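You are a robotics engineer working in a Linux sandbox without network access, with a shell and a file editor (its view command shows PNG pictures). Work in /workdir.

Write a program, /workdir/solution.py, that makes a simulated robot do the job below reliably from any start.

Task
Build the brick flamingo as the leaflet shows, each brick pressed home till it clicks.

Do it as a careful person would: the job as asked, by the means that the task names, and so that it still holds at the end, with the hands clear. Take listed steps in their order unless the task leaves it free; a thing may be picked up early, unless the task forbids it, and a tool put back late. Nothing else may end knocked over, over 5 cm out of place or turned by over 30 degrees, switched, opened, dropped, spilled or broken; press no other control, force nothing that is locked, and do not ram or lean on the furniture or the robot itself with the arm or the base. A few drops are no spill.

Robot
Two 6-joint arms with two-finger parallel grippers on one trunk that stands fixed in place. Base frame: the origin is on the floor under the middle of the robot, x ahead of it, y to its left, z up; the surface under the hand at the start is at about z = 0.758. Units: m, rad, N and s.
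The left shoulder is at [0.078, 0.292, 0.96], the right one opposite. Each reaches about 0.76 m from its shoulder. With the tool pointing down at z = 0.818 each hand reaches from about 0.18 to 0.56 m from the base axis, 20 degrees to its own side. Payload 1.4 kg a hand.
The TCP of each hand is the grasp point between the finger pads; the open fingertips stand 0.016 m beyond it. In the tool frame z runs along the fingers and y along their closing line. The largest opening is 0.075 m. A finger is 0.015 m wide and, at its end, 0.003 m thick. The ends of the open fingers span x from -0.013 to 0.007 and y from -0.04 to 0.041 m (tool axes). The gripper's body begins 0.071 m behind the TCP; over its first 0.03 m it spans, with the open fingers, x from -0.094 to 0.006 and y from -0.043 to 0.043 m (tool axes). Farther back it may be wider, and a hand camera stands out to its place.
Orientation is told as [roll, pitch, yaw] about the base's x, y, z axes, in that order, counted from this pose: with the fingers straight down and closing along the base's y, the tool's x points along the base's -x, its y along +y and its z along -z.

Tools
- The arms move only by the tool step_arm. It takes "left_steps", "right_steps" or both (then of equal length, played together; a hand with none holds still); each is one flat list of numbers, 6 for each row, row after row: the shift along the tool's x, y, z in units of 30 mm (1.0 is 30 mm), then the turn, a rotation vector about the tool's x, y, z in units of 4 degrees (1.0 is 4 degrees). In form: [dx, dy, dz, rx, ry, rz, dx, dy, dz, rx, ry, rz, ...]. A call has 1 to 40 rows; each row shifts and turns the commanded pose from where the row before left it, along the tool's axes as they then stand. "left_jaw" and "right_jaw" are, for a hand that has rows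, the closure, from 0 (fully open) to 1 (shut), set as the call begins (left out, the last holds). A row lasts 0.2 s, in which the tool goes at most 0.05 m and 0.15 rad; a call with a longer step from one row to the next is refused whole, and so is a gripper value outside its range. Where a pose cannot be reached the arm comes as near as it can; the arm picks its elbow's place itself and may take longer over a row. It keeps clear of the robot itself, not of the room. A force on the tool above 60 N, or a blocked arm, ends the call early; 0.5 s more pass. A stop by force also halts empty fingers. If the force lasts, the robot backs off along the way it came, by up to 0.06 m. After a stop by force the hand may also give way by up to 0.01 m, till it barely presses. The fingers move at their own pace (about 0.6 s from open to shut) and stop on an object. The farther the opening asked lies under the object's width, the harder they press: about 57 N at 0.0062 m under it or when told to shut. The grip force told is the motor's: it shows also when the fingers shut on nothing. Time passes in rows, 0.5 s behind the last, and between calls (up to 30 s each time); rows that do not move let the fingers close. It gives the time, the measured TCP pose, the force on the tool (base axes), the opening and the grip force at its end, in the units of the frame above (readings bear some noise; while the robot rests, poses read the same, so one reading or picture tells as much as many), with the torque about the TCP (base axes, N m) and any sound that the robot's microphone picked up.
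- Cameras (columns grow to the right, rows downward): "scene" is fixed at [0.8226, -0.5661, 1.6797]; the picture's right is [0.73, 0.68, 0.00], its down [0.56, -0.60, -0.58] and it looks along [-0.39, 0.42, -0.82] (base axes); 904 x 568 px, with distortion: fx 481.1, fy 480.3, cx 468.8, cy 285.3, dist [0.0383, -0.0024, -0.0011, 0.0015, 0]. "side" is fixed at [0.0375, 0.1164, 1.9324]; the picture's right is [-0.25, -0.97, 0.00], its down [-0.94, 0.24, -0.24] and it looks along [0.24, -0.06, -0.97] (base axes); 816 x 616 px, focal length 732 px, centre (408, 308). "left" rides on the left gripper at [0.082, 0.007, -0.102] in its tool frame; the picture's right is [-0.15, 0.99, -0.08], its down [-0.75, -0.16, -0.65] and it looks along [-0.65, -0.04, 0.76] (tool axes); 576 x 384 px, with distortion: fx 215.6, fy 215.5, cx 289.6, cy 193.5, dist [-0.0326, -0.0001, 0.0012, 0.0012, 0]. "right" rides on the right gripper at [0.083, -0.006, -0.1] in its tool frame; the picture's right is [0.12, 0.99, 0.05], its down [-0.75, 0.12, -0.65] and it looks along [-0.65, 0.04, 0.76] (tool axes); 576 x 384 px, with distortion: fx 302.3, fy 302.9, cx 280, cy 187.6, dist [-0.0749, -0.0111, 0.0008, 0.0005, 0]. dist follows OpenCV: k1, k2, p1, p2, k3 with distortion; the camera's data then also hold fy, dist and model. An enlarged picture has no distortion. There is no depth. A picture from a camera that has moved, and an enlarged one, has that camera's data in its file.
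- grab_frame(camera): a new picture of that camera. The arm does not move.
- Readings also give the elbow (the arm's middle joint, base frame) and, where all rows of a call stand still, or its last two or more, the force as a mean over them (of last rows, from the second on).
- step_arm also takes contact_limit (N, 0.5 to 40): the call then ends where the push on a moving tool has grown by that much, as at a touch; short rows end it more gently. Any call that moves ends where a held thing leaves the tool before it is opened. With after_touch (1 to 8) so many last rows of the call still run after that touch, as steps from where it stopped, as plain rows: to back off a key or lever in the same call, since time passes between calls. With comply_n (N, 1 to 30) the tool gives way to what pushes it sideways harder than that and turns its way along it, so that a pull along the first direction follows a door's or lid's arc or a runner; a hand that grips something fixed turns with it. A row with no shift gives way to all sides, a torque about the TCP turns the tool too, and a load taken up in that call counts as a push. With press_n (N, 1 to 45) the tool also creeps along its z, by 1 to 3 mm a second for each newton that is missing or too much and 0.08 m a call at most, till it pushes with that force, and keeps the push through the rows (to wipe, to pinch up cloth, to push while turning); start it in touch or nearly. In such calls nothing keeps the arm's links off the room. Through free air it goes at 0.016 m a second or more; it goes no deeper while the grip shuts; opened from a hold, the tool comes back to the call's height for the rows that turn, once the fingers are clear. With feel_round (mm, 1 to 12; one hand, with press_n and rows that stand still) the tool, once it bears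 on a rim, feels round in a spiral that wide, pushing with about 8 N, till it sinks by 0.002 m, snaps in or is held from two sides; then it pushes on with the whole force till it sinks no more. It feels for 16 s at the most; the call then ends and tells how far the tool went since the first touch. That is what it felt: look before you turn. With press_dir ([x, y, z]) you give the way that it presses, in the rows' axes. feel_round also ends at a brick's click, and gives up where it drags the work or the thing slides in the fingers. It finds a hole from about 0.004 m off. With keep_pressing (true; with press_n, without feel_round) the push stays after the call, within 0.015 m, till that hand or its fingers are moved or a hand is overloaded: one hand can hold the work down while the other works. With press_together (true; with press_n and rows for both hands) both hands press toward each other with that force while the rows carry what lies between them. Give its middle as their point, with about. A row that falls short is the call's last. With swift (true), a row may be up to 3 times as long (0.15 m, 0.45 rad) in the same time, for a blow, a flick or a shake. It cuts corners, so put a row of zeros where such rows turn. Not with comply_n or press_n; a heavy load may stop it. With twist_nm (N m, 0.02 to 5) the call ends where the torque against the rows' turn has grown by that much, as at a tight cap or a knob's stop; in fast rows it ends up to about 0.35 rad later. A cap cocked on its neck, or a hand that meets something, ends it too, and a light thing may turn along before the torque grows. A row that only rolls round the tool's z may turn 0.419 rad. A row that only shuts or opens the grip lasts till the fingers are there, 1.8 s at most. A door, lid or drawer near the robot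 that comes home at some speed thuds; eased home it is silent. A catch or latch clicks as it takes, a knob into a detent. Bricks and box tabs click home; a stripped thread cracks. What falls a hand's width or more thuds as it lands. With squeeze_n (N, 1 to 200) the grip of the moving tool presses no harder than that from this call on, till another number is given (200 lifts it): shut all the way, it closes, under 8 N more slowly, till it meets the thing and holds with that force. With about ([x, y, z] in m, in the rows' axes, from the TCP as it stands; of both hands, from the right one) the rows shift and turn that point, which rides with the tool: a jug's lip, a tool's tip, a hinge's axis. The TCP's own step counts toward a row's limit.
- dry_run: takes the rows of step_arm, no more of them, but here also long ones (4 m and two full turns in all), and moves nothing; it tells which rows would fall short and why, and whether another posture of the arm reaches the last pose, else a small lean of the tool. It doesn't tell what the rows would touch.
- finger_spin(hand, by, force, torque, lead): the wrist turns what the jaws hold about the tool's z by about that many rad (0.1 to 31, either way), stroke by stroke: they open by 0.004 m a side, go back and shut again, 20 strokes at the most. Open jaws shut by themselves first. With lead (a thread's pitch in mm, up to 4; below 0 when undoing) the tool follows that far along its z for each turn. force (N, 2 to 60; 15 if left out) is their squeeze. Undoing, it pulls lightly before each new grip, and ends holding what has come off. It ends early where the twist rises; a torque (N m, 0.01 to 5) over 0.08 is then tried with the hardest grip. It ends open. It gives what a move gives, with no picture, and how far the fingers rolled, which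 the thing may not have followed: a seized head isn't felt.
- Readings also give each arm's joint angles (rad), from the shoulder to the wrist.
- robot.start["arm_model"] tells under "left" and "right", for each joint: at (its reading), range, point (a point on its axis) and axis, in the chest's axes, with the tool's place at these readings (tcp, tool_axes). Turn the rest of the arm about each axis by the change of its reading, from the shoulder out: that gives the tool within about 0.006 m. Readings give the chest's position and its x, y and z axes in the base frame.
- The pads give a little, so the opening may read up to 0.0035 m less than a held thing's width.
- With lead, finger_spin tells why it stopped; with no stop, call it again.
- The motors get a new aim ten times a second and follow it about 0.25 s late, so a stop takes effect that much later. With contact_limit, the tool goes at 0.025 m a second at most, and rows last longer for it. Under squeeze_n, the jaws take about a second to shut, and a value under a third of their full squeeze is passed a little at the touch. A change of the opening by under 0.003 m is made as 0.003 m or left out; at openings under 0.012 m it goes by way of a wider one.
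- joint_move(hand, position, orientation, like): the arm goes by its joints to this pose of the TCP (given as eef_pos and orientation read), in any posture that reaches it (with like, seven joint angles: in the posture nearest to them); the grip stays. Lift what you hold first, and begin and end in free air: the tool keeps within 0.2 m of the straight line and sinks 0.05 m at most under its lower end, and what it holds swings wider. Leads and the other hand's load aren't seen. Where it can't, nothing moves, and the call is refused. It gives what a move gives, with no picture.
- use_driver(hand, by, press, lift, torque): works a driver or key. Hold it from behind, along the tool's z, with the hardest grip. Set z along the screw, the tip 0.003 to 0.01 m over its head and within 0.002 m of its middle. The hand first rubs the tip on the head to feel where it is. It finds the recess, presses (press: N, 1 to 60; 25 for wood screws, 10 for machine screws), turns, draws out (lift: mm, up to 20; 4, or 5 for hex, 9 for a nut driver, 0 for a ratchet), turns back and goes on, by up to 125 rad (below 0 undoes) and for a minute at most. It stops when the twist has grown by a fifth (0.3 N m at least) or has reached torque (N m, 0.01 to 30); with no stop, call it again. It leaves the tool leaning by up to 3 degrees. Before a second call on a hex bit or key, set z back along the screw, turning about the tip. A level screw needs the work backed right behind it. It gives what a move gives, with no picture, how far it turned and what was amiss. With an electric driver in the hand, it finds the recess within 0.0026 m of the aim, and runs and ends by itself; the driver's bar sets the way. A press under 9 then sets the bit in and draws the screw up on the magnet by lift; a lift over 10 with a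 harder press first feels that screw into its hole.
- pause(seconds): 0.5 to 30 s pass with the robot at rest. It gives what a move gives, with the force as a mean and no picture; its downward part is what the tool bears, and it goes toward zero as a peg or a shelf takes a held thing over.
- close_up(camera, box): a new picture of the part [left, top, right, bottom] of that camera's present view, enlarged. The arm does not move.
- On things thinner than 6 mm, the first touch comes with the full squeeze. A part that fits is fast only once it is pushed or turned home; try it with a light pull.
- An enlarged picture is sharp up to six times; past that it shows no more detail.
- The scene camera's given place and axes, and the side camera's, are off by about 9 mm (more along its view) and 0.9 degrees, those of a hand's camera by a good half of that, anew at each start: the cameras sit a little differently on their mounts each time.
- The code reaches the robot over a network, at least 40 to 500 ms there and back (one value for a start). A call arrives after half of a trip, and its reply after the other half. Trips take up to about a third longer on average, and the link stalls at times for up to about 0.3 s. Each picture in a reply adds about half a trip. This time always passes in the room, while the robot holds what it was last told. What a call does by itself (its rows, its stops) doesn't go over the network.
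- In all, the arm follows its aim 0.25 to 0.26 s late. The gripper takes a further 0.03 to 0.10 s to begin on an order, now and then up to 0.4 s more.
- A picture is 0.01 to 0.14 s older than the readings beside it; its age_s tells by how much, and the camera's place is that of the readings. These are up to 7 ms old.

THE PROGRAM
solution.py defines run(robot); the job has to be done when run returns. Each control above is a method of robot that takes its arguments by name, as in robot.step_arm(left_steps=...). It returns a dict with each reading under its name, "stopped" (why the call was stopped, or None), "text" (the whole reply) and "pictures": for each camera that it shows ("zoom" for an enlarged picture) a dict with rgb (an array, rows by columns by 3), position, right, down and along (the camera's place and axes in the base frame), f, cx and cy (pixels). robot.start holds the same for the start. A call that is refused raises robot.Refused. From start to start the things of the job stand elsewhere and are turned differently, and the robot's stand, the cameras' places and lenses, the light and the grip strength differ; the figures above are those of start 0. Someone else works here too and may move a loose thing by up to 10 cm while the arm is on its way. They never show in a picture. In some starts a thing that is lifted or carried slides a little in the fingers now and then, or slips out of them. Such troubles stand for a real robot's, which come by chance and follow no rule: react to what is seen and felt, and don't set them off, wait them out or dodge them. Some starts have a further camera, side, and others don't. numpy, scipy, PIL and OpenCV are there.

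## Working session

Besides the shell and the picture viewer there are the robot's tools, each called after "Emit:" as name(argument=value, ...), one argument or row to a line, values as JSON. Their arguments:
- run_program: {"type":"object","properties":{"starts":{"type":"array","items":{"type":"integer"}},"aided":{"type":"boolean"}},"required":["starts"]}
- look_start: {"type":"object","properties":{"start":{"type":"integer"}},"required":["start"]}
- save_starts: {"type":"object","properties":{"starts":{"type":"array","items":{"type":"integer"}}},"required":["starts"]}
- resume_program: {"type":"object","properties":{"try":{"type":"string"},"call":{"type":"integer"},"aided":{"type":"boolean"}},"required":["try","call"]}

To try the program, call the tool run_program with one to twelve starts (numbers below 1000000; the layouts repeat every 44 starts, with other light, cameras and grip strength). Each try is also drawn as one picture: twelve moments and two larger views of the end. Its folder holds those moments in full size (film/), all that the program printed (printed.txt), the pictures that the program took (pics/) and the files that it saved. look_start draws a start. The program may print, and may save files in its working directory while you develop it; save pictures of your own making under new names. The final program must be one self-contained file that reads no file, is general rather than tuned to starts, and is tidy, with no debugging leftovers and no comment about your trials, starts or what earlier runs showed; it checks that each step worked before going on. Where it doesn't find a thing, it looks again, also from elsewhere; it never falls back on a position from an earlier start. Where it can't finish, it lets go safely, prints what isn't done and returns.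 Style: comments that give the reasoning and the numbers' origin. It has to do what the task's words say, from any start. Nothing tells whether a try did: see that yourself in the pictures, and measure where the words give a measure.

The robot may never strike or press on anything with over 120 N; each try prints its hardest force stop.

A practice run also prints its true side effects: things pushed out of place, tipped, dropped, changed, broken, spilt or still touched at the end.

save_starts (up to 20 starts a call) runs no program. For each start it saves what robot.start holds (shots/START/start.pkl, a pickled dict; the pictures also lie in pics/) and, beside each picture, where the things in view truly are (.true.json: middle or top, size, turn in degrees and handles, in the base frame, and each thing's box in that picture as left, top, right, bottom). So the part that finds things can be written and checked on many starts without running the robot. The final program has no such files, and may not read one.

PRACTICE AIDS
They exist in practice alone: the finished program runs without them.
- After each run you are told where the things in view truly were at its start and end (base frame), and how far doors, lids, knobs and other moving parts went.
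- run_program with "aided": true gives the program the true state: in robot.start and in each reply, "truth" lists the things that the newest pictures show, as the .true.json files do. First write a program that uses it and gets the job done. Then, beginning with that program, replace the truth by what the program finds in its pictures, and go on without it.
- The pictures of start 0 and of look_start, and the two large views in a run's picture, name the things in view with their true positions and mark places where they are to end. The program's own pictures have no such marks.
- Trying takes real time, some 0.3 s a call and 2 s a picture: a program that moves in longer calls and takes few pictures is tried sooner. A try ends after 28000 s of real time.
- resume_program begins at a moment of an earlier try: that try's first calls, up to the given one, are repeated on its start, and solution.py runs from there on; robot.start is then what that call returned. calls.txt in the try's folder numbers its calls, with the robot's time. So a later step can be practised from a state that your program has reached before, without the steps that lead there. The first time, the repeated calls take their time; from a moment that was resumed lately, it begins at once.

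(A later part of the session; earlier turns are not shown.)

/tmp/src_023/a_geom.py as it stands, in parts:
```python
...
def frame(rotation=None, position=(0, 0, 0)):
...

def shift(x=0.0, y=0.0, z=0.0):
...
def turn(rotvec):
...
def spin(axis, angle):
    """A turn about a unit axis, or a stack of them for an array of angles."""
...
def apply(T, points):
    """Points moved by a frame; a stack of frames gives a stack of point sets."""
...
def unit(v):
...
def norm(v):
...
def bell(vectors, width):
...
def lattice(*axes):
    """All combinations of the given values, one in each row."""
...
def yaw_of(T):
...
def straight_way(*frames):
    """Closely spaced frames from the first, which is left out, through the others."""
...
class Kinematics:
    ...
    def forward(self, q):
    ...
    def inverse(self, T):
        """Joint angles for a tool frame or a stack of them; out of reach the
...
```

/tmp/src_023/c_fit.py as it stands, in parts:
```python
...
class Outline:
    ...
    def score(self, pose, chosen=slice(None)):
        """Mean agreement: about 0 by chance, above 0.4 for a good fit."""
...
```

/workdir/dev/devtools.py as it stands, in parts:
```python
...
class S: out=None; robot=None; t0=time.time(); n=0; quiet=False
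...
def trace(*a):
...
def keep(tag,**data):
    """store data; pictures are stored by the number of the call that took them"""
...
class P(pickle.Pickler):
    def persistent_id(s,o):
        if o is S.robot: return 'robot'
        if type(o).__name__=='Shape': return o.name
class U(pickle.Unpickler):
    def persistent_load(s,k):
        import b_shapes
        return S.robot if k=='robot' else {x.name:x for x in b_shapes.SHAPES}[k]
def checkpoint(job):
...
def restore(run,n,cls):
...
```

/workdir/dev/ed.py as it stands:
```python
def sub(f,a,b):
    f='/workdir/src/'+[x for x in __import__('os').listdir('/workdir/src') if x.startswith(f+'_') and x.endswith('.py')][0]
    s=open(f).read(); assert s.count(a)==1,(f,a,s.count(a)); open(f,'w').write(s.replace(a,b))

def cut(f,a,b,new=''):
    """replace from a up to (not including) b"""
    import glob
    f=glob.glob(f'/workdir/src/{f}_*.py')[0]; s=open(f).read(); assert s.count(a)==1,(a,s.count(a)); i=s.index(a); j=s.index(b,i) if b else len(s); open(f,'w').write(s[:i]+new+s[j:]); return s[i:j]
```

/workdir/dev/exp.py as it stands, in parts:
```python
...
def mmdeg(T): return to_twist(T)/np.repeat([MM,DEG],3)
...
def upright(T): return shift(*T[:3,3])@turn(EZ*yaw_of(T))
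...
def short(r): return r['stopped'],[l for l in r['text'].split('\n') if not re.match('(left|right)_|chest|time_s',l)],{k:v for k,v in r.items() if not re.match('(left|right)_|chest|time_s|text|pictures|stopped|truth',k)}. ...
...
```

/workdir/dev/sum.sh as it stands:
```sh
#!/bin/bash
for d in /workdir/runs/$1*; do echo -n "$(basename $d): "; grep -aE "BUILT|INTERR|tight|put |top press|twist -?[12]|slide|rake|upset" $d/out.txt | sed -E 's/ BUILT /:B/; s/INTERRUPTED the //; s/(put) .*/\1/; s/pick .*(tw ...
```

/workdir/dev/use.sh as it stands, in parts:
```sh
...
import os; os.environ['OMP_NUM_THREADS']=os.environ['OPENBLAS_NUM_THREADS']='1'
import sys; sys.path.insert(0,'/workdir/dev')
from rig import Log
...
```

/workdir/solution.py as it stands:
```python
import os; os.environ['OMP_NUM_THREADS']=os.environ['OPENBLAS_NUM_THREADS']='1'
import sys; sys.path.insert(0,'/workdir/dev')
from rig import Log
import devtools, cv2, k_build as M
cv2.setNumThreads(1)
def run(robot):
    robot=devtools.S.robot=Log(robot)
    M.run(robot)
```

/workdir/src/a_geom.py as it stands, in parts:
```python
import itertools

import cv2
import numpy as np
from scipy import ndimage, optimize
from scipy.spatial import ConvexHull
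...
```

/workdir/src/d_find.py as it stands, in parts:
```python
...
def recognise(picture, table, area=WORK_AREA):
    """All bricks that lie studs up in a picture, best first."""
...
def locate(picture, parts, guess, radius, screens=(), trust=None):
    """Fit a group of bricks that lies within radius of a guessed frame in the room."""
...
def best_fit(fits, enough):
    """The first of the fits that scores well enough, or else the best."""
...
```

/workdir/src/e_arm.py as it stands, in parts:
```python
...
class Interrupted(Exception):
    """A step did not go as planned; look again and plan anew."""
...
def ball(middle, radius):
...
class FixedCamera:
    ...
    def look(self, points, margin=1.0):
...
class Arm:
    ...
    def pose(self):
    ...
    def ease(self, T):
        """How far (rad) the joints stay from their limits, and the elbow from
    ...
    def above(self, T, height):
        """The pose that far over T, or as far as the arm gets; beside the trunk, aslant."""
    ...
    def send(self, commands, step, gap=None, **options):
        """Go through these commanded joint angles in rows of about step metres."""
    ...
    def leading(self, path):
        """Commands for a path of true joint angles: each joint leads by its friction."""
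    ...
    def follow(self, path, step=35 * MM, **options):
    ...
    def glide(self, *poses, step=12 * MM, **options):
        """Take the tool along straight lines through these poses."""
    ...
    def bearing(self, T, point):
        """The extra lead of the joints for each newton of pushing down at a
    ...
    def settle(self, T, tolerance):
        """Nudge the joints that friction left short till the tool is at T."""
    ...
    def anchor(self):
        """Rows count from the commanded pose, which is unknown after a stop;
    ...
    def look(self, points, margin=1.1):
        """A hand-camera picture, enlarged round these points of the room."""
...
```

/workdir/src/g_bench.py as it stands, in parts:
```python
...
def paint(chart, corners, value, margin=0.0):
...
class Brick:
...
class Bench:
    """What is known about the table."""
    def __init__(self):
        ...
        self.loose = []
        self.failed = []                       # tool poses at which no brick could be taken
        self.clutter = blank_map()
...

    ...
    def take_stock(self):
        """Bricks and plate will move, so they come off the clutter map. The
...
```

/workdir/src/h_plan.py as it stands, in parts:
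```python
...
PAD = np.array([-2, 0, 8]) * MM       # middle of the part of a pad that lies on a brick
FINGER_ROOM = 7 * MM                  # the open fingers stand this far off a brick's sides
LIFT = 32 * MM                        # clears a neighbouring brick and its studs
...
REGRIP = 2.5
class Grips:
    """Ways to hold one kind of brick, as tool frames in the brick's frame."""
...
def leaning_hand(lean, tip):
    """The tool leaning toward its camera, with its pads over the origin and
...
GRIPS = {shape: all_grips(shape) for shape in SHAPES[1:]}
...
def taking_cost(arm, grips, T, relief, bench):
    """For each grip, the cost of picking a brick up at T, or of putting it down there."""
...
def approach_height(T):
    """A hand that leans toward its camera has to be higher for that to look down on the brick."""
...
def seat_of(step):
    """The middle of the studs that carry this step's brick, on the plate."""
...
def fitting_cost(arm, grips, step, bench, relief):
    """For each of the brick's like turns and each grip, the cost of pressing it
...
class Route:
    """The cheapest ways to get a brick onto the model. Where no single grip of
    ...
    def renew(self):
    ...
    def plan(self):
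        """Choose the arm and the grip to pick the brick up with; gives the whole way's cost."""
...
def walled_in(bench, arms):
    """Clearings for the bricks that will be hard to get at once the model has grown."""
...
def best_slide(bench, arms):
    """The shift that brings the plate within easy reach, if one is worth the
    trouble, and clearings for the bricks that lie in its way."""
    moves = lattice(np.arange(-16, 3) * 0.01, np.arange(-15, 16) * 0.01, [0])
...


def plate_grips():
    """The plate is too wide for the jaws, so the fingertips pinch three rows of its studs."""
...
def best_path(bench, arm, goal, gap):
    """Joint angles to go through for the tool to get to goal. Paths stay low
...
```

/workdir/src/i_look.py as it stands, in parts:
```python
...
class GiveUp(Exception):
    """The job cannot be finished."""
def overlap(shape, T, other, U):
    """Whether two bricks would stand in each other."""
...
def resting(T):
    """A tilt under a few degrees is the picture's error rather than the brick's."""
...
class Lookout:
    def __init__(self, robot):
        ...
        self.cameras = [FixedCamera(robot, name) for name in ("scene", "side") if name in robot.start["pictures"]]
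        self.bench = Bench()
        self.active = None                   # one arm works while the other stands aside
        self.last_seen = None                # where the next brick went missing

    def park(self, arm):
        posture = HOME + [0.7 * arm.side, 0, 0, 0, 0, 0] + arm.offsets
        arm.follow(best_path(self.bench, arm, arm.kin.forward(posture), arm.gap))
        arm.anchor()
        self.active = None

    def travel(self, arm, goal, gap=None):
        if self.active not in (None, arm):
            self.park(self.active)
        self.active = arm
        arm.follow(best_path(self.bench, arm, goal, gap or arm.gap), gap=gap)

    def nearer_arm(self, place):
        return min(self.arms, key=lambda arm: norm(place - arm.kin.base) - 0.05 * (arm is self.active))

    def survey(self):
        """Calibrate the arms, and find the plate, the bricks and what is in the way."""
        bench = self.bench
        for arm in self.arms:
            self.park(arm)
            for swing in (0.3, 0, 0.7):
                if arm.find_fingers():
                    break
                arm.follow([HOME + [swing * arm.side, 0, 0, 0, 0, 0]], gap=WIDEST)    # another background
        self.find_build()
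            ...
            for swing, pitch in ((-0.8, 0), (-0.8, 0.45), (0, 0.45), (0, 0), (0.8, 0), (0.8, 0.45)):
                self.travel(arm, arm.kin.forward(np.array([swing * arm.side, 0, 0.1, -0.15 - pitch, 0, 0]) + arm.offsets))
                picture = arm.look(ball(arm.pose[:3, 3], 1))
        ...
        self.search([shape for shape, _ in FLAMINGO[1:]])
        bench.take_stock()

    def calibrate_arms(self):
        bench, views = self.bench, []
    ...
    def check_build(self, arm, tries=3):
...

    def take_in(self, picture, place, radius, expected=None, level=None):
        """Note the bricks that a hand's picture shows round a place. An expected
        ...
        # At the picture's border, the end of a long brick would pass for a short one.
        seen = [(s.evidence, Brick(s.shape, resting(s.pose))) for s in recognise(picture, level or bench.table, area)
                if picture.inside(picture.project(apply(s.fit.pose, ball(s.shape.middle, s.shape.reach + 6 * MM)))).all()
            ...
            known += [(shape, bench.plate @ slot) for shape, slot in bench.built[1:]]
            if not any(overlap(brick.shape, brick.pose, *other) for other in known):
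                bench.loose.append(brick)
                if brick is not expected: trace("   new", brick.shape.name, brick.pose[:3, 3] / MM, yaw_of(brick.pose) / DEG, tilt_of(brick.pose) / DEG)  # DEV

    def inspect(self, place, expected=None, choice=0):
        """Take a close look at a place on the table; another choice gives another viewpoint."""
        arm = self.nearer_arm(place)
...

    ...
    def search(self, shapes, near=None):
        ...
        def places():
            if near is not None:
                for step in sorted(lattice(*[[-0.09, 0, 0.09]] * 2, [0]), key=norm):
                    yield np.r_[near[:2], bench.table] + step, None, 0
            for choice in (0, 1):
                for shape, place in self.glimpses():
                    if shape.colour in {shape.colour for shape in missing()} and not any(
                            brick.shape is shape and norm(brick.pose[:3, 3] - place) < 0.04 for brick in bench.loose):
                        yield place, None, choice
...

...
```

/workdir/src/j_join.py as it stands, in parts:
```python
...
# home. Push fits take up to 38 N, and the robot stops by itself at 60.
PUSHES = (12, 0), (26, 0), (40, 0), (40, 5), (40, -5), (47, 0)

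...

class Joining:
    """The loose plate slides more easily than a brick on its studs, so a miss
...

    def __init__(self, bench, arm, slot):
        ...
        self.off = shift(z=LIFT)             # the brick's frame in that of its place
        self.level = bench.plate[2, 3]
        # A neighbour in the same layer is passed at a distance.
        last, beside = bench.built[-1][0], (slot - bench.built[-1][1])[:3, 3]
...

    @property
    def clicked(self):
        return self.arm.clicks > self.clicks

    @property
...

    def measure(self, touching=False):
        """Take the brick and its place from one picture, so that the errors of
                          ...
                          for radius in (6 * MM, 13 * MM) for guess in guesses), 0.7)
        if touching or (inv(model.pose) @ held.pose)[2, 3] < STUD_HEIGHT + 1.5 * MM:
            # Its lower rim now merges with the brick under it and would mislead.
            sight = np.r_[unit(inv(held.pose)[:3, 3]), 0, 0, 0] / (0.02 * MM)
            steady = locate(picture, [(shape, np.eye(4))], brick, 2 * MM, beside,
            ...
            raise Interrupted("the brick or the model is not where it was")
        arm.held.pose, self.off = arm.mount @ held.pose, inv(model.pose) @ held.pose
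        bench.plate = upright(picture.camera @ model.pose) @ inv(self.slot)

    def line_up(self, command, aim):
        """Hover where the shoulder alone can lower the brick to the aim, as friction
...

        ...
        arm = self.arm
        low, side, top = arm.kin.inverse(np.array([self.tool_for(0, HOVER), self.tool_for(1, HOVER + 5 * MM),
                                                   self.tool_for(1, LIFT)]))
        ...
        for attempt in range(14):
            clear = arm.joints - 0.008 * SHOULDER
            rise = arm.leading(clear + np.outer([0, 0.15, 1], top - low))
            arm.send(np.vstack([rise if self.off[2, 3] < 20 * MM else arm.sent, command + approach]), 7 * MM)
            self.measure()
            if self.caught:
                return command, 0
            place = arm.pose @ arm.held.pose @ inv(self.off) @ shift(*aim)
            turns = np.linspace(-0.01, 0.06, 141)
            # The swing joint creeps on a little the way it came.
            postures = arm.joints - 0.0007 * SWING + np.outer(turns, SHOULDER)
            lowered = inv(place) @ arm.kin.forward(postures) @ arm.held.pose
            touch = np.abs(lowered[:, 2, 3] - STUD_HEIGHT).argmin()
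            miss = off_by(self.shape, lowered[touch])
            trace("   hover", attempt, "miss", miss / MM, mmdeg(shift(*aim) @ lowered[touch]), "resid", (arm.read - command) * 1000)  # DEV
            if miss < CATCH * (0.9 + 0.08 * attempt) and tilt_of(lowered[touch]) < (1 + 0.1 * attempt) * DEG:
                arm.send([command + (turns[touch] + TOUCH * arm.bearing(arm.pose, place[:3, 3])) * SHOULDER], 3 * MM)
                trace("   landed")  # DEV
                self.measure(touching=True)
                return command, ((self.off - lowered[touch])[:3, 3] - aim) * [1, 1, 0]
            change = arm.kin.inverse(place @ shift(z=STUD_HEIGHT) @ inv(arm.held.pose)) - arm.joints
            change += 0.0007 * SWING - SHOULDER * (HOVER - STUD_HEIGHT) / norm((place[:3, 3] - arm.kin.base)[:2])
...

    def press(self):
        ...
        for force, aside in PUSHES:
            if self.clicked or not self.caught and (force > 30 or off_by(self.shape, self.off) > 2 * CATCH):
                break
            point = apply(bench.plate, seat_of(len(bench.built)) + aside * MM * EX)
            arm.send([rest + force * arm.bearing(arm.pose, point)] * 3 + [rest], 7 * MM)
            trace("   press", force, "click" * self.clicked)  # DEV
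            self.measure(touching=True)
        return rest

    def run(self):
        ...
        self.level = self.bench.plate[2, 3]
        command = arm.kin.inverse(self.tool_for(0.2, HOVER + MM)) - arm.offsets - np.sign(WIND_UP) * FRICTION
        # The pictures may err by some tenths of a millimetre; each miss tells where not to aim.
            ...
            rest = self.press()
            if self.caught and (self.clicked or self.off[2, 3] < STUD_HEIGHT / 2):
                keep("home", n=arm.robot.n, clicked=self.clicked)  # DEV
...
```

```bash
cd /workdir && python3 - <<'E'
import sys; sys.path.insert(0,'/workdir/dev')
from ed import *
# ---- looking
sub('a','import itertools\n','import contextlib\nimport itertools\n')
cut('i','    def park(self','    def nearer_arm','''    def park(self, arm):
        self.go_near(arm, arm.kin.forward(HOME + [0.7 * arm.side, 0, 0, 0, 0, 0] + arm.offsets))
        arm.anchor()
        self.active = None

    def travel(self, arm, goal, gap=None):
        if self.active not in (None, arm):
            self.park(self.active)
        self.active = arm
        if arm.adrift:
            arm.anchor()
        arm.follow(best_path(self.bench, arm, goal, gap or arm.gap), gap=gap)

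    def go_near(self, arm, goal, gap=None):
        """To look, or to stand aside, it does no harm to fall a little short."""
        try:
            self.travel(arm, goal, gap)
        except Interrupted as why:
            trace("   fell short", why)  # DEV
            if norm((arm.pose - goal)[:3, 3]) > 0.1:
                arm.glide(arm.above(arm.pose, 2 * LIFT))
                self.travel(arm, goal, gap)

''')
s=open('/workdir/src/i_look.py').read()
i=s.index('    def survey'); s=s[:i]+s[i:].replace('self.travel(','self.go_near('); open('/workdir/src/i_look.py','w').write(s)
sub('i','''    def take_in(self, picture, place, radius, expected=None, level=None):''','''    def take_in(self, picture, place, radius, expected=None):''')
sub('i','recognise(picture, level or bench.table, area)','recognise(picture, place[2], area)')
sub('i','''        """Take a close look at a place on the table; another''','''        """Take a close look at a place; another''')
sub('i','''            if near is not None:
                for step in sorted(lattice(*[[-0.09, 0, 0.09]] * 2, [0]), key=norm):
                    yield np.r_[near[:2], bench.table] + step, None, 0
''','''            if near is not None:
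                for step in sorted(lattice(*[[-0.09, 0, 0.09]] * 2, [0]), key=norm):
                    yield np.r_[near[:2], bench.table] + step, None, 0
                    if not step.any() and norm((near - bench.plate[:3, 3])[:2]) < 0.1:      # it may lie on the model
                        for shape, slot in bench.built[:1:-1]:
                            yield apply(bench.plate @ slot, shape.studs.top * EZ), None, 0
''')
sub('i','''            if not any(overlap(brick.shape, brick.pose, *other) for other in known):
''','''            spare = sum(shape is brick.shape for shape, _ in FLAMINGO[len(bench.built):])
            if spare and not any(overlap(brick.shape, brick.pose, *other) for other in known):
''')
sub('g','self.failed = []                       # tool poses at which no brick could be taken','self.failed = []                       # tool poses at which something went wrong')

# ---- joining
sub('j','PUSHES = (12, 0), (26, 0), (40, 0), (40, 5), (40, -5), (47, 0)','PUSHES = (12, 0), (26, 0), (40, 0), (40, -5), (40, 5), (47, 0)')
sub('j','''class Joining:''','''def push_point(step, aside):
    """Where to push on this step's brick, on the plate. Beyond the legs it would pry the tower off."""
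    point = seat_of(step) + aside * MM * EX
    if point[2] > BRICK_HEIGHT:
        point[0] = np.clip(point[0], -2 * PITCH + 3 * MM, 3 * PITCH - 3 * MM)
    return point


class Joining:''')
sub('j','''        self.level = bench.plate[2, 3]
        # A''','''        self.bias = np.zeros(3)              # what the pictures are found to add to that
        self.level = bench.plate[2, 3]
        # A''')
sub('j','''    def clicked(self):
        return self.arm.clicks > self.clicks
''','''    def home(self):
        return self.arm.clicks > self.clicks and self.caught and self.off[2, 3] < STUD_HEIGHT / 2
''')
sub('j','def measure(self, touching=False)','def measure(self)')
sub('j','''        if touching or (inv(model.pose) @ held.pose)[2, 3] < STUD_HEIGHT + 1.5 * MM:
            # Its lower rim now merges with the brick under it and would mislead.
''','''        if (inv(model.pose) @ held.pose)[2, 3] < BRICK_HEIGHT:
            # Its lower rim is now hidden, or merges with the brick under it, and would
            # mislead; so its distance and turn are kept as they were seen in free air.
''')
sub('j','''arm.mount @ held.pose, inv(model.pose) @ held.pose
''','''arm.mount @ held.pose, shift(*-self.bias) @ inv(model.pose) @ held.pose
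''')
sub('j','''    def line_up(self''','''    def way_up(self):
        """Commands that lift the brick off; the shoulder goes first, so that it doesn't rub."""
        arm = self.arm
        low, top = arm.kin.inverse(np.array([self.tool_for(0, HOVER), self.tool_for(1, LIFT)]))
        return arm.leading(arm.joints - 0.008 * SHOULDER + np.outer([0, 0.15, 1], top - low))

    def line_up(self''')
sub('j','HOVER + 5 * MM','HOVER + 8 * MM')
sub('j','''            clear = arm.joints - 0.008 * SHOULDER
            rise = arm.leading(clear + np.outer([0, 0.15, 1], top - low))
            arm.send(np.vstack([rise if self.off[2, 3] < 20 * MM else arm.sent, command + approach]), 7 * MM)
''','''            arm.send(np.vstack([self.way_up() if attempt else arm.sent, command + approach]), 7 * MM)
''')
sub('j','''                self.measure(touching=True)
                return''','''                self.measure()
                return''')
sub('j','''            change = arm.kin.inverse(place''','''            if attempt > 2 and miss > 8 * MM:
                break
            change = arm.kin.inverse(place''')
sub('j','if self.clicked or not self.caught','if self.home or not self.caught')
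sub('j','apply(bench.plate, seat_of(len(bench.built)) + aside * MM * EX)','apply(bench.plate, push_point(len(bench.built), aside))')
sub('j','''"click" * self.clicked)  # DEV
            self.measure(touching=True)''','''"click" * (arm.clicks > self.clicks))  # DEV
            self.measure()''')
sub('j','self.tool_for(0.2, HOVER + MM)','self.tool_for(0.3, HOVER + 4 * MM)')
cut('j','''            if self.caught and (self.clicked''',None,'''            if self.caught:
                keep("home", n=arm.robot.n, clicked=self.home)  # DEV
                return rest
            # On top of the studs the brick's true height is known; pictures err along the line of sight.
            excess, sight = self.off[2, 3] - STUD_HEIGHT, unit((inv(arm.held.pose) @ arm.mount)[:3, 3])
            error = sight * excess * sight[2] / (sight[2] ** 2 + 0.2) * (abs(excess) < 1.6 * MM)
            self.bias += error
            chance *= 1 - 0.8 * bell(aims - (self.off[:3, 3] - error) * [1, 1, 0], CATCH)
            arm.send(self.way_up(), 7 * MM)
            self.measure()
        raise Interrupted(f"the {self.shape.name} did not go onto its studs")
''')
E
cat > src/k_build.py <<'E'
from j_join import *


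# ----------------------------------------------------------------------------
# Picking up, putting down and pressing on
# ----------------------------------------------------------------------------

STUD_GAP = 13 * MM        # at this opening the fingertips stand on two neighbouring studs
PATIENCE = 14             # so many rounds of work may pass before the next brick is on


class Builder(Lookout):
    def __init__(self, robot):
        super().__init__(robot)
        self.route = self.taken_at = None       # of the brick in hand
        self.unclicked = []

    def pick(self, route):
        bench, arm, brick, grip = self.bench, route.arm, route.brick, route.grip
        shape, planned = brick.shape, brick.pose
        width, span = Grips(shape, [route.square, grip]).width
        trace("pick", arm.hand, shape.name, planned[:3, 3] / MM, "lean", Grips(shape, [grip]).lean / DEG, "twist", Grips(shape, [grip]).skew[0] / DEG, "pad", Grips(shape, [grip]).pad[0] / MM, arm.kin.inverse(planned @ grip))  # DEV
        bench.failed.append(planned @ grip)
        self.go_near(arm, arm.above(planned @ grip, approach_height(planned @ grip)), span + 2 * FINGER_ROOM)
        place, radius = planned[:3, 3], shape.reach + 25 * MM
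        self.take_in(arm.look(ball(place, radius), 1.0), place, radius + 40 * MM, brick)
        if brick not in bench.loose:
            self.last_seen = place
            raise Interrupted(f"the {shape.name} is no longer there")
        goal = brick.pose @ grip
        if off_by(shape, inv(planned) @ brick.pose) > 12 * MM or arm.ease(goal) < -0.02:
            raise Interrupted(f"the {shape.name} has moved")
        arm.glide(arm.above(goal, LIFT), shift(z=3 * MM) @ goal)
        # Seen between the fingertips, the brick is placed free of the arm's errors.
        picture = arm.look(ball(apply(brick.pose, shape.middle), shape.reach + 6 * MM), 1.0)
        fit = locate(picture, [(shape, np.eye(4))], brick.pose, 6 * MM)
        seen = arm.camera @ fit.pose
        trace("   down", fit.score, (seen - brick.pose)[:3, 3] / MM, (arm.pose - seen @ grip)[:3, 3] / MM)  # DEV
        if fit.score < 0.4:
            raise Interrupted(f"the {shape.name} is not between the fingers")
        brick.pose = frame(brick.pose[:3, :3], seen[:3, 3])
        arm.settle(brick.pose @ grip, 1.2 * MM)
        trace("   settled", (arm.pose - brick.pose @ grip)[:3, 3] / MM)  # DEV
        if (arm.pose - brick.pose @ grip)[2, 3] > shape.height / 4 + 1.5 * MM:
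            raise Interrupted(f"something keeps the fingers from the {shape.name}")
        arm.send([arm.read] * 2, 10 * MM, gap=0)
        if not width - 4 * MM < arm.gap < span + 4 * MM:
            raise Interrupted(f"the fingers did not shut on the sides of the {shape.name}")
        bench.loose.remove(brick)
        bench.failed.pop()
        self.route, self.taken_at = route, arm.pose
        arm.held, brick.pose = brick, inv(route.square)
        arm.glide(arm.above(arm.pose, 45 * MM))

    @staticmethod
    def check_hold(arm):
        """Measure how the brick sits in the fingers, where it may have slid or
        turned; tells whether it was seen."""
        brick = arm.held
        if arm.gap < 8 * MM:
            raise Interrupted(f"the {brick.shape.name} slipped out")
        picture = arm.look(ball(apply(arm.pose @ brick.pose, brick.shape.middle), brick.shape.reach + 14 * MM), 1.0)
        slips = [shift(*PAD + 7 * MM * depth * EZ) @ turn([0, 10 * DEG * pitch, 0]) @ shift(*-PAD)
                 @ brick.pose @ spin(EZ, 12 * DEG * twist)
                 for pitch, depth, twist in sorted(lattice(range(-4, 5), [0, 1], range(-4, 5)), key=norm)
                 if not twist or abs(pitch) + depth < 2]
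        fit = best_fit((locate(picture, [(brick.shape, np.eye(4))], arm.pose @ slip, 10 * MM) for slip in slips), 0.62)
        trace("   hold", fit.score, mmdeg(inv(brick.pose) @ arm.mount @ fit.pose), arm.gap / MM)  # DEV
        keep("hold", n=arm.robot.n, shape=brick.shape.name, pose=fit.pose, mount=arm.mount, gap=arm.gap)  # DEV
        if fit.score > 0.42:
            brick.pose = arm.mount @ fit.pose
        return fit.score > 0.42

    def put_down(self, arm, spot):
        brick = arm.held
        trace("put", arm.hand, brick.shape.name, spot[:3, 3] / MM, yaw_of(spot) / DEG)  # DEV
        self.bench.failed.append(spot @ inv(brick.pose))
        self.go_near(arm, arm.above(spot @ inv(brick.pose), 45 * MM))
        if not self.check_hold(arm) or arm.ease(spot @ inv(brick.pose)) < -0.02:
            raise Interrupted(f"the {brick.shape.name} has turned in the fingers")
        # The arm is soft enough to stop harmlessly on a tray's floor, 5 mm higher.
        self.land(arm, spot @ inv(brick.pose))
        trace("   landed", mmdeg(inv(spot) @ arm.pose @ brick.pose))  # DEV
        if (arm.pose @ brick.pose - spot)[2, 3] > 10 * MM:
            paint(self.bench.clutter, apply(spot, brick.shape.sole), 1)
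            raise Interrupted("something lies where the brick was to be put down")
        self.bench.failed.pop()
        self.leave(arm)

    def put_back(self, arm):
        trace("put back")  # DEV
        self.bench.failed.append(self.taken_at)
        self.go_near(arm, arm.above(self.taken_at, 45 * MM))
        self.land(arm, self.taken_at)
        self.leave(arm)

    @staticmethod
    def land(arm, goal):
        """Go down to goal and rest lightly on what is there."""
        commands = arm.leading(arm.kin.inverse(straight_way(arm.pose, goal)))
        arm.send(commands + [commands[-1] + TOUCH * arm.bearing(goal, apply(goal, PAD))], 10 * MM)

    def leave(self, arm):
        """Take the load off before opening, or the hand would lunge."""
        arm.send([arm.read], 10 * MM)
        self.bench.loose.append(Brick(arm.held.shape, resting(arm.pose @ arm.held.pose)))
        arm.held = None
        arm.grip(arm.gap + 2 * FINGER_ROOM)
        arm.glide(arm.above(arm.pose, 45 * MM))

    def attach(self, arm, slot):
        bench, shape, step = self.bench, arm.held.shape, len(self.bench.built)
        trace("attach", arm.hand, shape.name, arm.kin.inverse(bench.plate @ slot @ inv(arm.held.pose)), "lean", Grips(shape, [inv(arm.held.pose)]).lean[0] / DEG)  # DEV
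        bench.failed.append(bench.plate @ slot @ inv(arm.held.pose))
        joining = Joining(bench, arm, slot)
        self.travel(arm, joining.tool_for(1, LIFT))
        if not self.check_hold(arm):
            raise Interrupted(f"the {shape.name} is not seen in the fingers")
        arm.send([joining.run()], 10 * MM)
        arm.held, self.last_seen = None, arm.pose[:3, 3]
        # Among the plate's studs there is little room to open.
        arm.grip(arm.gap + (5 * MM if shape is GREEN_PLATE else 2 * FINGER_ROOM))
        if joining.home:
            bench.built = FLAMINGO[:step + 1]
        arm.glide(arm.above(arm.pose, LIFT), step=8 * MM)
        if not joining.home:
            self.press_top(arm, step)
        bench.built, bench.failed, self.last_seen = FLAMINGO[:step + 1], [], None

    def seating(self, arm, step):
        """How high this step's brick sits over its place, now that the hand has left it."""
        bench, (shape, slot) = self.bench, FLAMINGO[step]
        picture = arm.look(ball((bench.plate @ slot)[:3, 3], 48 * MM), 1.0)
        rough = locate(picture, FLAMINGO[:step + 1], bench.plate, 7 * MM).pose
        fits = {height: Fit(picture, FLAMINGO[:step] + [(shape, slot @ shift(z=height))], rough)
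                for height in np.arange(0, 4.5, 0.7) * MM}
        scores = {height: fit.outline.score(fit.pose, fit.outline.part == step) for height, fit in fits.items()}
        height = max(fits, key=lambda height: scores[height] + fits[height].score)
        trace("   seating", height / MM, list(scores.values()), fits[height].score)  # DEV
        if min(scores[height], fits[height].score) < 0.4:
            raise Interrupted(f"the {shape.name} has not stayed on its studs")
        bench.plate = upright(picture.camera @ fits[height].pose @ slot) @ inv(slot)
        return height

    def press_top(self, arm, step):
        """Where the pads alone could not push a brick home, the fingertips press on its studs."""
        bench, (shape, slot), clicks = self.bench, FLAMINGO[step], arm.clicks
        for force, aside in PUSHES[1:]:
            along = np.clip(apply(inv(slot), push_point(step, aside))[0], *shape.studs.centres[[0, -1], 0])
            touches = Grips(shape, [shift(along) @ spin(EZ, heading * DEG) @ leaning_hand(lean * DEG, shape.studs.top + 3 * MM)
                                    for heading in range(0, 360, 180 if len(shape.studs.centres) == 2 else 90)
                                    for lean in range(-30, 31, 10)])
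            touches.width[:] = STUD_GAP
            touch = slot @ touches.frames[fitting_cost(arm, touches, step, bench, bench.relief())[0].argmin()]
            self.travel(arm, arm.above(bench.plate @ touch, 20 * MM), STUD_GAP)
            goal = shift(z=self.seating(arm, step)) @ bench.plate @ touch
            arm.glide(goal)
            arm.settle(goal, 1.5 * MM)
            trace("   top settled", mmdeg(inv(goal) @ arm.pose))  # DEV
            landed = arm.sent + arm.kin.inverse(shift(z=-3 * MM) @ arm.pose) - arm.joints
            push = arm.bearing(arm.pose, apply(bench.plate @ slot, along * EX))
            arm.send([landed] + [landed + force * push] * 3 + [landed], 7 * MM)
            trace("   top press", force, arm.clicks > clicks, mmdeg(inv(goal) @ arm.pose))  # DEV
            arm.glide(arm.above(arm.pose, 20 * MM), step=8 * MM)
            if arm.clicks > clicks:
                return
        if self.seating(arm, step) > MM:
            raise Interrupted(f"the {shape.name} would not go home")
        self.unclicked.append(shape.name)

    def deliver(self, arm):
        """Take the held brick to the model, or to a spot from which it can go on."""
        bench, brick, route = self.bench, arm.held, self.route
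        if not self.check_hold(arm):
            return self.put_back(arm)
        grips = Grips(brick.shape, [inv(brick.pose)])
        fitting = route.fitting(arm, grips)[:, 0]
        stopping = route.stopping(arm, grips)[:, 0] if fitting.min() > REGRIP + 2 else np.zeros(0)
        trace("deliver", fitting, stopping.min(initial=np.inf))  # DEV
        if stopping.min(initial=np.inf) + 1 < fitting.min():
            return self.put_down(arm, route.spots[stopping.argmin()])
        if not np.isfinite(fitting.min()):
            return self.put_back(arm)
        planned = bench.plate
        if not self.check_build(arm):
            self.find_build()
        if off_by(BASE, inv(planned) @ bench.plate) > 15 * MM:
            raise Interrupted("the model has moved")
        return self.attach(arm, FLAMINGO[len(bench.built)][1] @ brick.shape.turns[fitting.argmin()])

    def slide_plate(self, move):
        """Draw the plate along the table; tells whether a hand can do that."""
        bench, grips, relief = self.bench, plate_grips(), self.bench.relief(parts=self.bench.built[1:])
        costs = np.array([sum(taking_cost(arm, grips, shift(*share * move) @ bench.plate, relief, bench) for share in (0, 1))
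                          for arm in self.arms])
        if not np.isfinite(costs.min()):
            return False
        which, index = np.unravel_index(costs.argmin(), costs.shape)
        arm, grip, gap = self.arms[which], grips.frames[index], grips.width[index] + 3 * MM
        trace("slide", move / MM, arm.hand, costs.min(), grips.pad[index] / MM, grips.lean[index] / DEG)  # DEV
        bench.failed.append(bench.plate @ grip)
        self.travel(arm, arm.above(bench.plate @ grip, LIFT), gap)
        arm.glide(shift(z=9 * MM) @ bench.plate @ grip)
        fit = locate(arm.look(apply(bench.plate, BASE.corners)), bench.built, bench.plate, 7 * MM)
        trace("   over plate", fit.score, mmdeg(inv(bench.plate) @ arm.camera @ fit.pose))  # DEV
        if fit.score > 0.5:
            goal = upright(arm.camera @ fit.pose) @ grip
            arm.settle(shift(z=8 * MM) @ goal, 1.2 * MM)
            self.land(arm, goal)
            trace("   on plate", mmdeg(inv(goal) @ arm.pose))  # DEV
            arm.grip(0)
            trace("   pinched", arm.gap / MM, mmdeg(inv(goal) @ arm.pose))  # DEV
            way = straight_way(arm.pose, shift(*move) @ arm.pose)
            arm.send([command + TOUCH * arm.bearing(T, apply(T, PAD))
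                      for command, T in zip(arm.leading(arm.kin.inverse(way)), way)], 8 * MM)
            arm.send([arm.read], 10 * MM)
            arm.grip(arm.gap + 4 * MM)
            bench.plate = shift(*move) @ bench.plate
        arm.glide(arm.above(arm.pose, LIFT), step=8 * MM)
        if not self.check_build(arm):
            self.find_build()
        trace("   slid to", bench.plate[:3, 3] / MM, yaw_of(bench.plate) / DEG)  # DEV
        self.choose_facing()
        return True

    def choose_facing(self):
        """The bare plate looks the same turned round, so the flamingo may face either way."""
        bench, options = self.bench, []
        for bench.plate in bench.plate @ BASE.turns[:2 if len(bench.built) == 1 else 1]:
            reliefs = ((step, bench.relief(bench.loose, parts=FLAMINGO[:step])) for step in range(1, len(FLAMINGO)))
            costs = [min(fitting_cost(arm, GRIPS[FLAMINGO[step][0]], step, bench, relief).min() for arm in self.arms)
                     for step, relief in reliefs]
            trace("facing", np.array(costs))  # DEV
            options.append((np.minimum(costs, 50).sum(), bench.plate))
        bench.plate = min(options, key=lambda option: option[0])[1]

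    def make_room(self):
        """Bring the plate within easy reach, and move bricks that are in its way
        or that the model would wall in. Tells whether anything was done."""
        move, clearings = best_slide(self.bench, self.arms)
        for route in clearings if move.any() else walled_in(self.bench, self.arms):
            if np.isfinite(route.plan()):
                trace("clearing")  # DEV
                self.pick(route)
                self.deliver(route.arm)
                return True
        return move.any() and self.slide_plate(move)

    def fetch(self):
        """Pick up a brick for the next step of the leaflet and deliver it."""
        bench = self.bench
        shape = FLAMINGO[len(bench.built)][0]
        self.search([shape], self.last_seen)
        self.last_seen, options = None, []
        for brick in sorted((brick for brick in bench.loose if brick.shape is shape),
                            key=lambda brick: norm((brick.pose - bench.plate)[:3, 3])):
            route = Route(bench, self.arms, brick)
            options.append((route.plan(), route))
            if options[-1][0] < REGRIP + 1:
                break
        if not options:
            raise GiveUp(f"no {shape.name} was found")
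        cost, route = min(options, key=lambda option: option[0])
        trace("plan", [option[0] for option in options])  # DEV
        if not np.isfinite(cost):
            raise GiveUp(f"the {shape.name} cannot be brought to its place")
        self.pick(route)
        self.deliver(route.arm)

    def recover(self):
        """After something went wrong, get the hand clear."""
        arm = self.active
        if arm is None:
            return
        if arm.held and arm.gap < 8 * MM:
            arm.held, self.last_seen = None, arm.pose[:3, 3]
        if not arm.held:
            arm.send([arm.read] * 2, 10 * MM, gap=arm.gap + 5 * MM)
        arm.glide(arm.above(arm.pose, LIFT))

    def add_brick(self):
        """Work till one more brick is on the model."""
        bench, step = self.bench, len(self.bench.built)
        for attempt in range(PATIENCE):
            checkpoint(self)  # DEV
            try:
                if not self.surveyed:
                    self.survey()
                    self.choose_facing()
                elif self.active and self.active.held:
                    self.route.renew()
                    self.deliver(self.active)
                elif attempt > PATIENCE / 2 or not self.make_room():
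                    self.fetch()
            except self.mishaps as why:
                trace("INTERRUPTED", why)  # DEV
                with contextlib.suppress(*self.mishaps):
                    self.recover()
            if len(bench.built) > step:
                trace("BUILT", step)  # DEV
                return
        raise GiveUp("too many attempts failed")

    def withdraw(self):
        """Leave nothing in the fingers and nothing touched."""
        arm = self.active
        with contextlib.suppress(*self.mishaps):
            if arm and arm.held:
                self.put_back(arm)
        with contextlib.suppress(*self.mishaps):
            if arm:
                self.park(arm)

    def build(self):
        try:
            while len(self.bench.built) < len(FLAMINGO):
                self.add_brick()
        except GiveUp as why:
            left = ", ".join(shape.name for shape, _ in FLAMINGO[len(self.bench.built):])
            print(f"Not finished, as {why}. Still to go on: {left}.")
        finally:
            self.withdraw()
        if self.unclicked:
            print("Pressed flush, but no click was heard:", ", ".join(self.unclicked))


def run(robot):
    Builder(robot).build()
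E
python3 - <<'E'
import sys; sys.path.insert(0,'/workdir/dev')
from ed import *
sub('i','''        self.bench = Bench()
''','''        self.mishaps = Interrupted, robot.Refused
        self.bench, self.surveyed = Bench(), False
''')
sub('i','''        bench.take_stock()
''','''        bench.take_stock()
        self.surveyed = True
''')
E
sed -i 's/M.finish(devtools.restore(.\$1.,\$2,M.Builder))/devtools.restore('"'"'$1'"'"',$2,M.Builder).build()/' dev/use.sh; grep restore dev/use.sh; dev/use.sh
sed -i 's/|slide|rake|upset/|^#[0-9]* slide|clearing|fell short|rake|upset/' dev/sum.sh
cat > dev/build.py <<'E'
"""src/*.py -> solution.py (or the given file), without the lines marked DEV"""
import glob,re,sys
out=open('/workdir/src/header.txt').read()
for f in sorted(glob.glob('/workdir/src/[a-z]_*.py')):
    lines=[l for l in open(f).read().split('\n') if not l.rstrip().endswith('# DEV') and not re.match(r'from [a-z]_\w+ import \*',l)]
    out+='\n'.join(lines).strip('\n')+'\n\n\n'
out=out.rstrip('\n')+'\n'
open(sys.argv[1] if len(sys.argv)>1 else '/workdir/solution.py','w').write(out)
print(len(out.split('\n')),'lines; longest',max(map(len,out.split('\n'))))
E
echo '"""Builds the brick flamingo."""
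' > src/header.txt; python3 dev/build.py /tmp/sol.py; python3 -m pyflakes /tmp/sol.py 2>&1 | head
```

```text
if [ -z "$1" ]; then B="    M.run(robot)"; else B="    robot.n=$2; devtools.restore('$1',$2,M.Builder).build()"; fi
2219 lines; longest 127
python3.13: No module named pyflakes
```

```bash
cd /workdir && python3 - <<'E'
s=open('dev/devtools.py').read()
s=s.replace("        if o is S.robot: return 'robot'\n","        if o is S.robot: return 'robot'\n        if o is S.robot.Refused: return 'refused'\n")
s=s.replace("        return S.robot if k=='robot' else","        return S.robot if k=='robot' else getattr(S.robot,'Refused',KeyError) if k=='refused' else")
open('dev/devtools.py','w').write(s)
open('dev/lint.py','w').write('''"""undefined and unused names in the built file"""
import sys,symtable,builtins,re,ast
src=open(sys.argv[1]).read(); top=symtable.symtable(src,'s','exec')
defined={s.get_name() for s in top.get_symbols() if s.is_assigned() or s.is_imported() or s.is_namespace()}
def walk(t):
    for s in t.get_symbols():
        if s.is_global() and s.is_referenced() and s.get_name() not in defined and not hasattr(builtins,s.get_name()): print('undefined',s.get_name(),'in',t.get_name())
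    for c in t.get_children(): walk(c)
walk(top)
T=ast.parse(src); loads={n.attr for n in ast.walk(T) if isinstance(n,ast.Attribute) and isinstance(n.ctx,ast.Load)}|{n.id for n in ast.walk(T) if isinstance(n,ast.Name) and isinstance(n.ctx,ast.Load)}
stores={n.attr for n in ast.walk(T) if isinstance(n,ast.Attribute) and isinstance(n.ctx,ast.Store)}|{n.name for n in ast.walk(T) if isinstance(n,(ast.FunctionDef,ast.ClassDef))}|defined
print('unused',sorted(x for x in stores-loads if not x.startswith('_')))
for f in ast.walk(T):
    if isinstance(f,ast.FunctionDef):
        L={n.id for n in ast.walk(f) if isinstance(n,ast.Name) and isinstance(n.ctx,ast.Load)}
        U=({n.id for n in ast.walk(f) if isinstance(n,ast.Name) and isinstance(n.ctx,ast.Store)}|{a.arg for a in f.args.args})-L-{'_','self'}
        if U: print('unused in',f.name,U)
''')
E
python3 dev/lint.py /tmp/sol.py; dev/use.sh 024_start3 213; python3 - <<'E'
s=open('/workdir/solution.py').read()
s=s.replace("devtools.restore('024_start3',213,M.Builder).build()","j=devtools.restore('024_start3',213,M.Builder); j.surveyed=True; j.mishaps=(M.Interrupted,robot.Refused); j.unclicked=[]; j.bench.fixed=j.bench.fixed[1:]; j.add_brick(); j.add_brick(); j.withdraw()")
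open('/workdir/solution.py','w').write(s)
E
tail -1 solution.py | cut -c1-80
```

```text
unused ['ndimage']
unused in edges {'eye'}
unused in fitting {'arm'}
    robot.n=213; j=devtools.restore('024_start3',213,M.Builder); j.surveyed=True
```

Emit:
resume_program(
  try="024_start3",
  call=213,
)

```text
start 3: the program crashed; ended at 326 s after 2 calls; force stops 0; side effects: none; picture: runs/025_start3/film.png
truly, at the start (base frame, m): light blue base plate middle [0.493, 0.104, 0.762], turned -35.0 degrees; light green two-by-two building plate middle [0.467, 0.415, 0.767], turned 32.0 degrees; orange round brick middle [0.464, 0.628, 0.768], turned 155.0 degrees; orange round brick middle [0.385, 0.26, 0.768], turned 129.0 degrees; orange round brick middle [0.358, 0.093, 0.768], turned -6.0 degrees; orange round brick middle [0.388, -0.004, 0.768], turned -100.0 degrees; pink two-by-six brick middle [0.55, 0.453, 0.773], turned 80.0 degrees; pink two-by-four brick middle [0.635, -0.217, 0.77], turned -118.0 degrees; white two-by-two sloped brick middle [0.614, 0.499, 0.768], turned -52.0 degrees; pink round brick middle [0.405, 0.337, 0.773], turned -40.0 degrees; red two-by-two sloped brick middle [0.461, -0.005, 0.768], turned -71.0 degrees; pink round brick middle [0.312, -0.015, 0.768], turned -72.0 degrees; pink two-by-three brick middle [0.307, -0.151, 0.768], turned -96.0 degrees; white one-by-two brick middle [0.568, 0.259, 0.768], turned -76.0 degrees; black two-by-two sloped brick middle [0.413, 0.467, 0.773], turned 71.0 degrees; pink two-by-two building plate middle [0.442, -0.348, 0.762], turned -149.0 degrees
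truly, at the end (base frame, m): light blue base plate middle [0.492, 0.103, 0.762], turned -36.0 degrees; light green two-by-two building plate middle [0.563, 0.092, 0.768], turned -36.0 degrees; orange round brick middle [0.464, 0.628, 0.768], turned 155.0 degrees; orange round brick middle [0.385, 0.26, 0.768], turned 129.0 degrees; orange round brick middle [0.505, 0.094, 0.775], turned -36.0 degrees; orange round brick middle [0.467, 0.122, 0.775], turned -36.0 degrees; pink two-by-six brick middle [0.55, 0.453, 0.773], turned 80.0 degrees; pink two-by-four brick middle [0.635, -0.217, 0.77], turned -118.0 degrees; white two-by-two sloped brick middle [0.614, 0.499, 0.768], turned -52.0 degrees; pink round brick middle [0.405, 0.337, 0.773], turned -40.0 degrees; red two-by-two sloped brick middle [0.461, -0.005, 0.768], turned -71.0 degrees; pink round brick middle [0.312, -0.015, 0.768], turned -72.0 degrees; pink two-by-three brick middle [0.307, -0.151, 0.768], turned -96.0 degrees; white one-by-two brick middle [0.568, 0.259, 0.768], turned -76.0 degrees; black two-by-two sloped brick middle [0.413, 0.467, 0.773], turned 71.0 degrees; pink two-by-two building plate middle [0.442, -0.348, 0.762], turned -149.0 degrees
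Traceback (most recent call last):
  File "solution.py", line 8, in run
    robot.n=213; j=devtools.restore('024_start3',213,M.Builder); j.surveyed=True; j.mishaps=(M.Interrupted,robot.Refused); j.unclicked=[]; j.bench.fixed=j.bench.fixed[1:]; j.add_brick(); j.add_brick(); j.withdraw()
                                                                                                                                                                            ~~~~~~~~~~~^^
  File "/workdir/src/k_build.py", line 294, in add_brick
    self.fetch()
    ~~~~~~~~~~^^
  File "/workdir/src/k_build.py", line 267, in fetch
    self.pick(route)
    ~~~~~~~~~^^^^^^^
  File "/workdir/src/k_build.py", line 26, in pick
    self.take_in(arm.look(ball(place, radius), 1.0), place, radius + 40 * MM, brick)
    ~~~~~~~~~~~~^^^^^^^^^^^^^^^^^^^^^^^^^^^^^^^^^^^^^^^^^^^^^^^^^^^^^^^^^^^^^^^^^^^^
  File "/workdir/src/i_look.py", line 138, in take_in
    seen = [(s.evidence, Brick(s.shape, resting(s.pose))) for s in recognise(picture, place[2], area)
                                                                   ~~~~~~~~~^^^^^^^^^^^^^^^^^^^^^^^^^
  File "/workdir/src/d_find.py", line 165, in recognise
    tried = [Sighting(picture, shape, guess) for score, shape, guess in ranked[:4]
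             ~~~~~~~~^^^^^^^^^^^^^^^^^^^^^^^
  File "/workdir/src/d_find.py", line 134, in __init__
    steep = unit(inv(fit.pose)[:3, 3] - shape.height * EZ)[2] > np.sin(24 * DEG)
                                        ^^^^^
NameError: name 'shape' is not defined. Did you mean: 'Shape'?
```

```bash
cd /workdir && python3 - <<'E'
import sys; sys.path.insert(0,'/workdir/dev')
from ed import *
sub('d','[:3, 3] - shape.height * EZ)','[:3, 3] - form.height * EZ)')
sub('a','ndimage, optimize','optimize')
s=open('dev/lint.py').read()
s=s.replace("defined={s.get_name() for s in top.get_symbols() if s.is_assigned() or s.is_imported() or s.is_namespace()}","G={}; exec(src,G); defined=set(G)")
open('dev/lint.py','w').write(s)
E
python3 dev/build.py /tmp/sol.py; python3 dev/lint.py /tmp/sol.py
```

```text
2219 lines; longest 127
undefined shape in top
undefined skew in top
undefined bearing in top
undefined elevation in top
undefined distance in top
undefined twist in top
unused []
unused in edges {'eye'}
unused in fitting {'arm'}
```

Emit:
resume_program(
  try="024_start3",
  call=213,
)

```text
start 3: the program ran to its end; ended at 434 s after 71 calls; force stops 0; side effects: none; picture: runs/026_start3/film.png
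truly, at the start (base frame, m): light blue base plate middle [0.493, 0.104, 0.762], turned -35.0 degrees; light green two-by-two building plate middle [0.467, 0.415, 0.767], turned 32.0 degrees; orange round brick middle [0.464, 0.628, 0.768], turned 155.0 degrees; orange round brick middle [0.385, 0.26, 0.768], turned 129.0 degrees; orange round brick middle [0.358, 0.093, 0.768], turned -6.0 degrees; orange round brick middle [0.388, -0.004, 0.768], turned -100.0 degrees; pink two-by-six brick middle [0.55, 0.453, 0.773], turned 80.0 degrees; pink two-by-four brick middle [0.635, -0.217, 0.77], turned -118.0 degrees; white two-by-two sloped brick middle [0.614, 0.499, 0.768], turned -52.0 degrees; pink round brick middle [0.405, 0.337, 0.773], turned -40.0 degrees; red two-by-two sloped brick middle [0.461, -0.005, 0.768], turned -71.0 degrees; pink round brick middle [0.312, -0.015, 0.768], turned -72.0 degrees; pink two-by-three brick middle [0.307, -0.151, 0.768], turned -96.0 degrees; white one-by-two brick middle [0.568, 0.259, 0.768], turned -76.0 degrees; black two-by-two sloped brick middle [0.413, 0.467, 0.773], turned 71.0 degrees; pink two-by-two building plate middle [0.442, -0.348, 0.762], turned -149.0 degrees
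truly, at the end (base frame, m): light blue base plate middle [0.492, 0.104, 0.762], turned -36.0 degrees; light green two-by-two building plate middle [0.563, 0.093, 0.768], turned -36.0 degrees; orange round brick middle [0.467, 0.123, 0.794], turned 54.0 degrees; orange round brick middle [0.505, 0.095, 0.794], turned -36.0 degrees; orange round brick middle [0.505, 0.095, 0.775], turned -36.0 degrees; orange round brick middle [0.467, 0.123, 0.775], turned -36.0 degrees; pink two-by-six brick middle [0.551, 0.454, 0.773], turned 80.0 degrees; pink two-by-four brick middle [0.635, -0.217, 0.77], turned -118.0 degrees; white two-by-two sloped brick middle [0.614, 0.499, 0.768], turned -52.0 degrees; pink round brick middle [0.405, 0.337, 0.773], turned -40.0 degrees; red two-by-two sloped brick middle [0.461, -0.005, 0.768], turned -71.0 degrees; pink round brick middle [0.312, -0.015, 0.768], turned -72.0 degrees; pink two-by-three brick middle [0.307, -0.151, 0.768], turned -96.0 degrees; white one-by-two brick middle [0.568, 0.259, 0.768], turned -76.0 degrees; black two-by-two sloped brick middle [0.413, 0.467, 0.773], turned 71.0 degrees; pink two-by-two building plate middle [0.442, -0.348, 0.762], turned -149.0 degrees
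```

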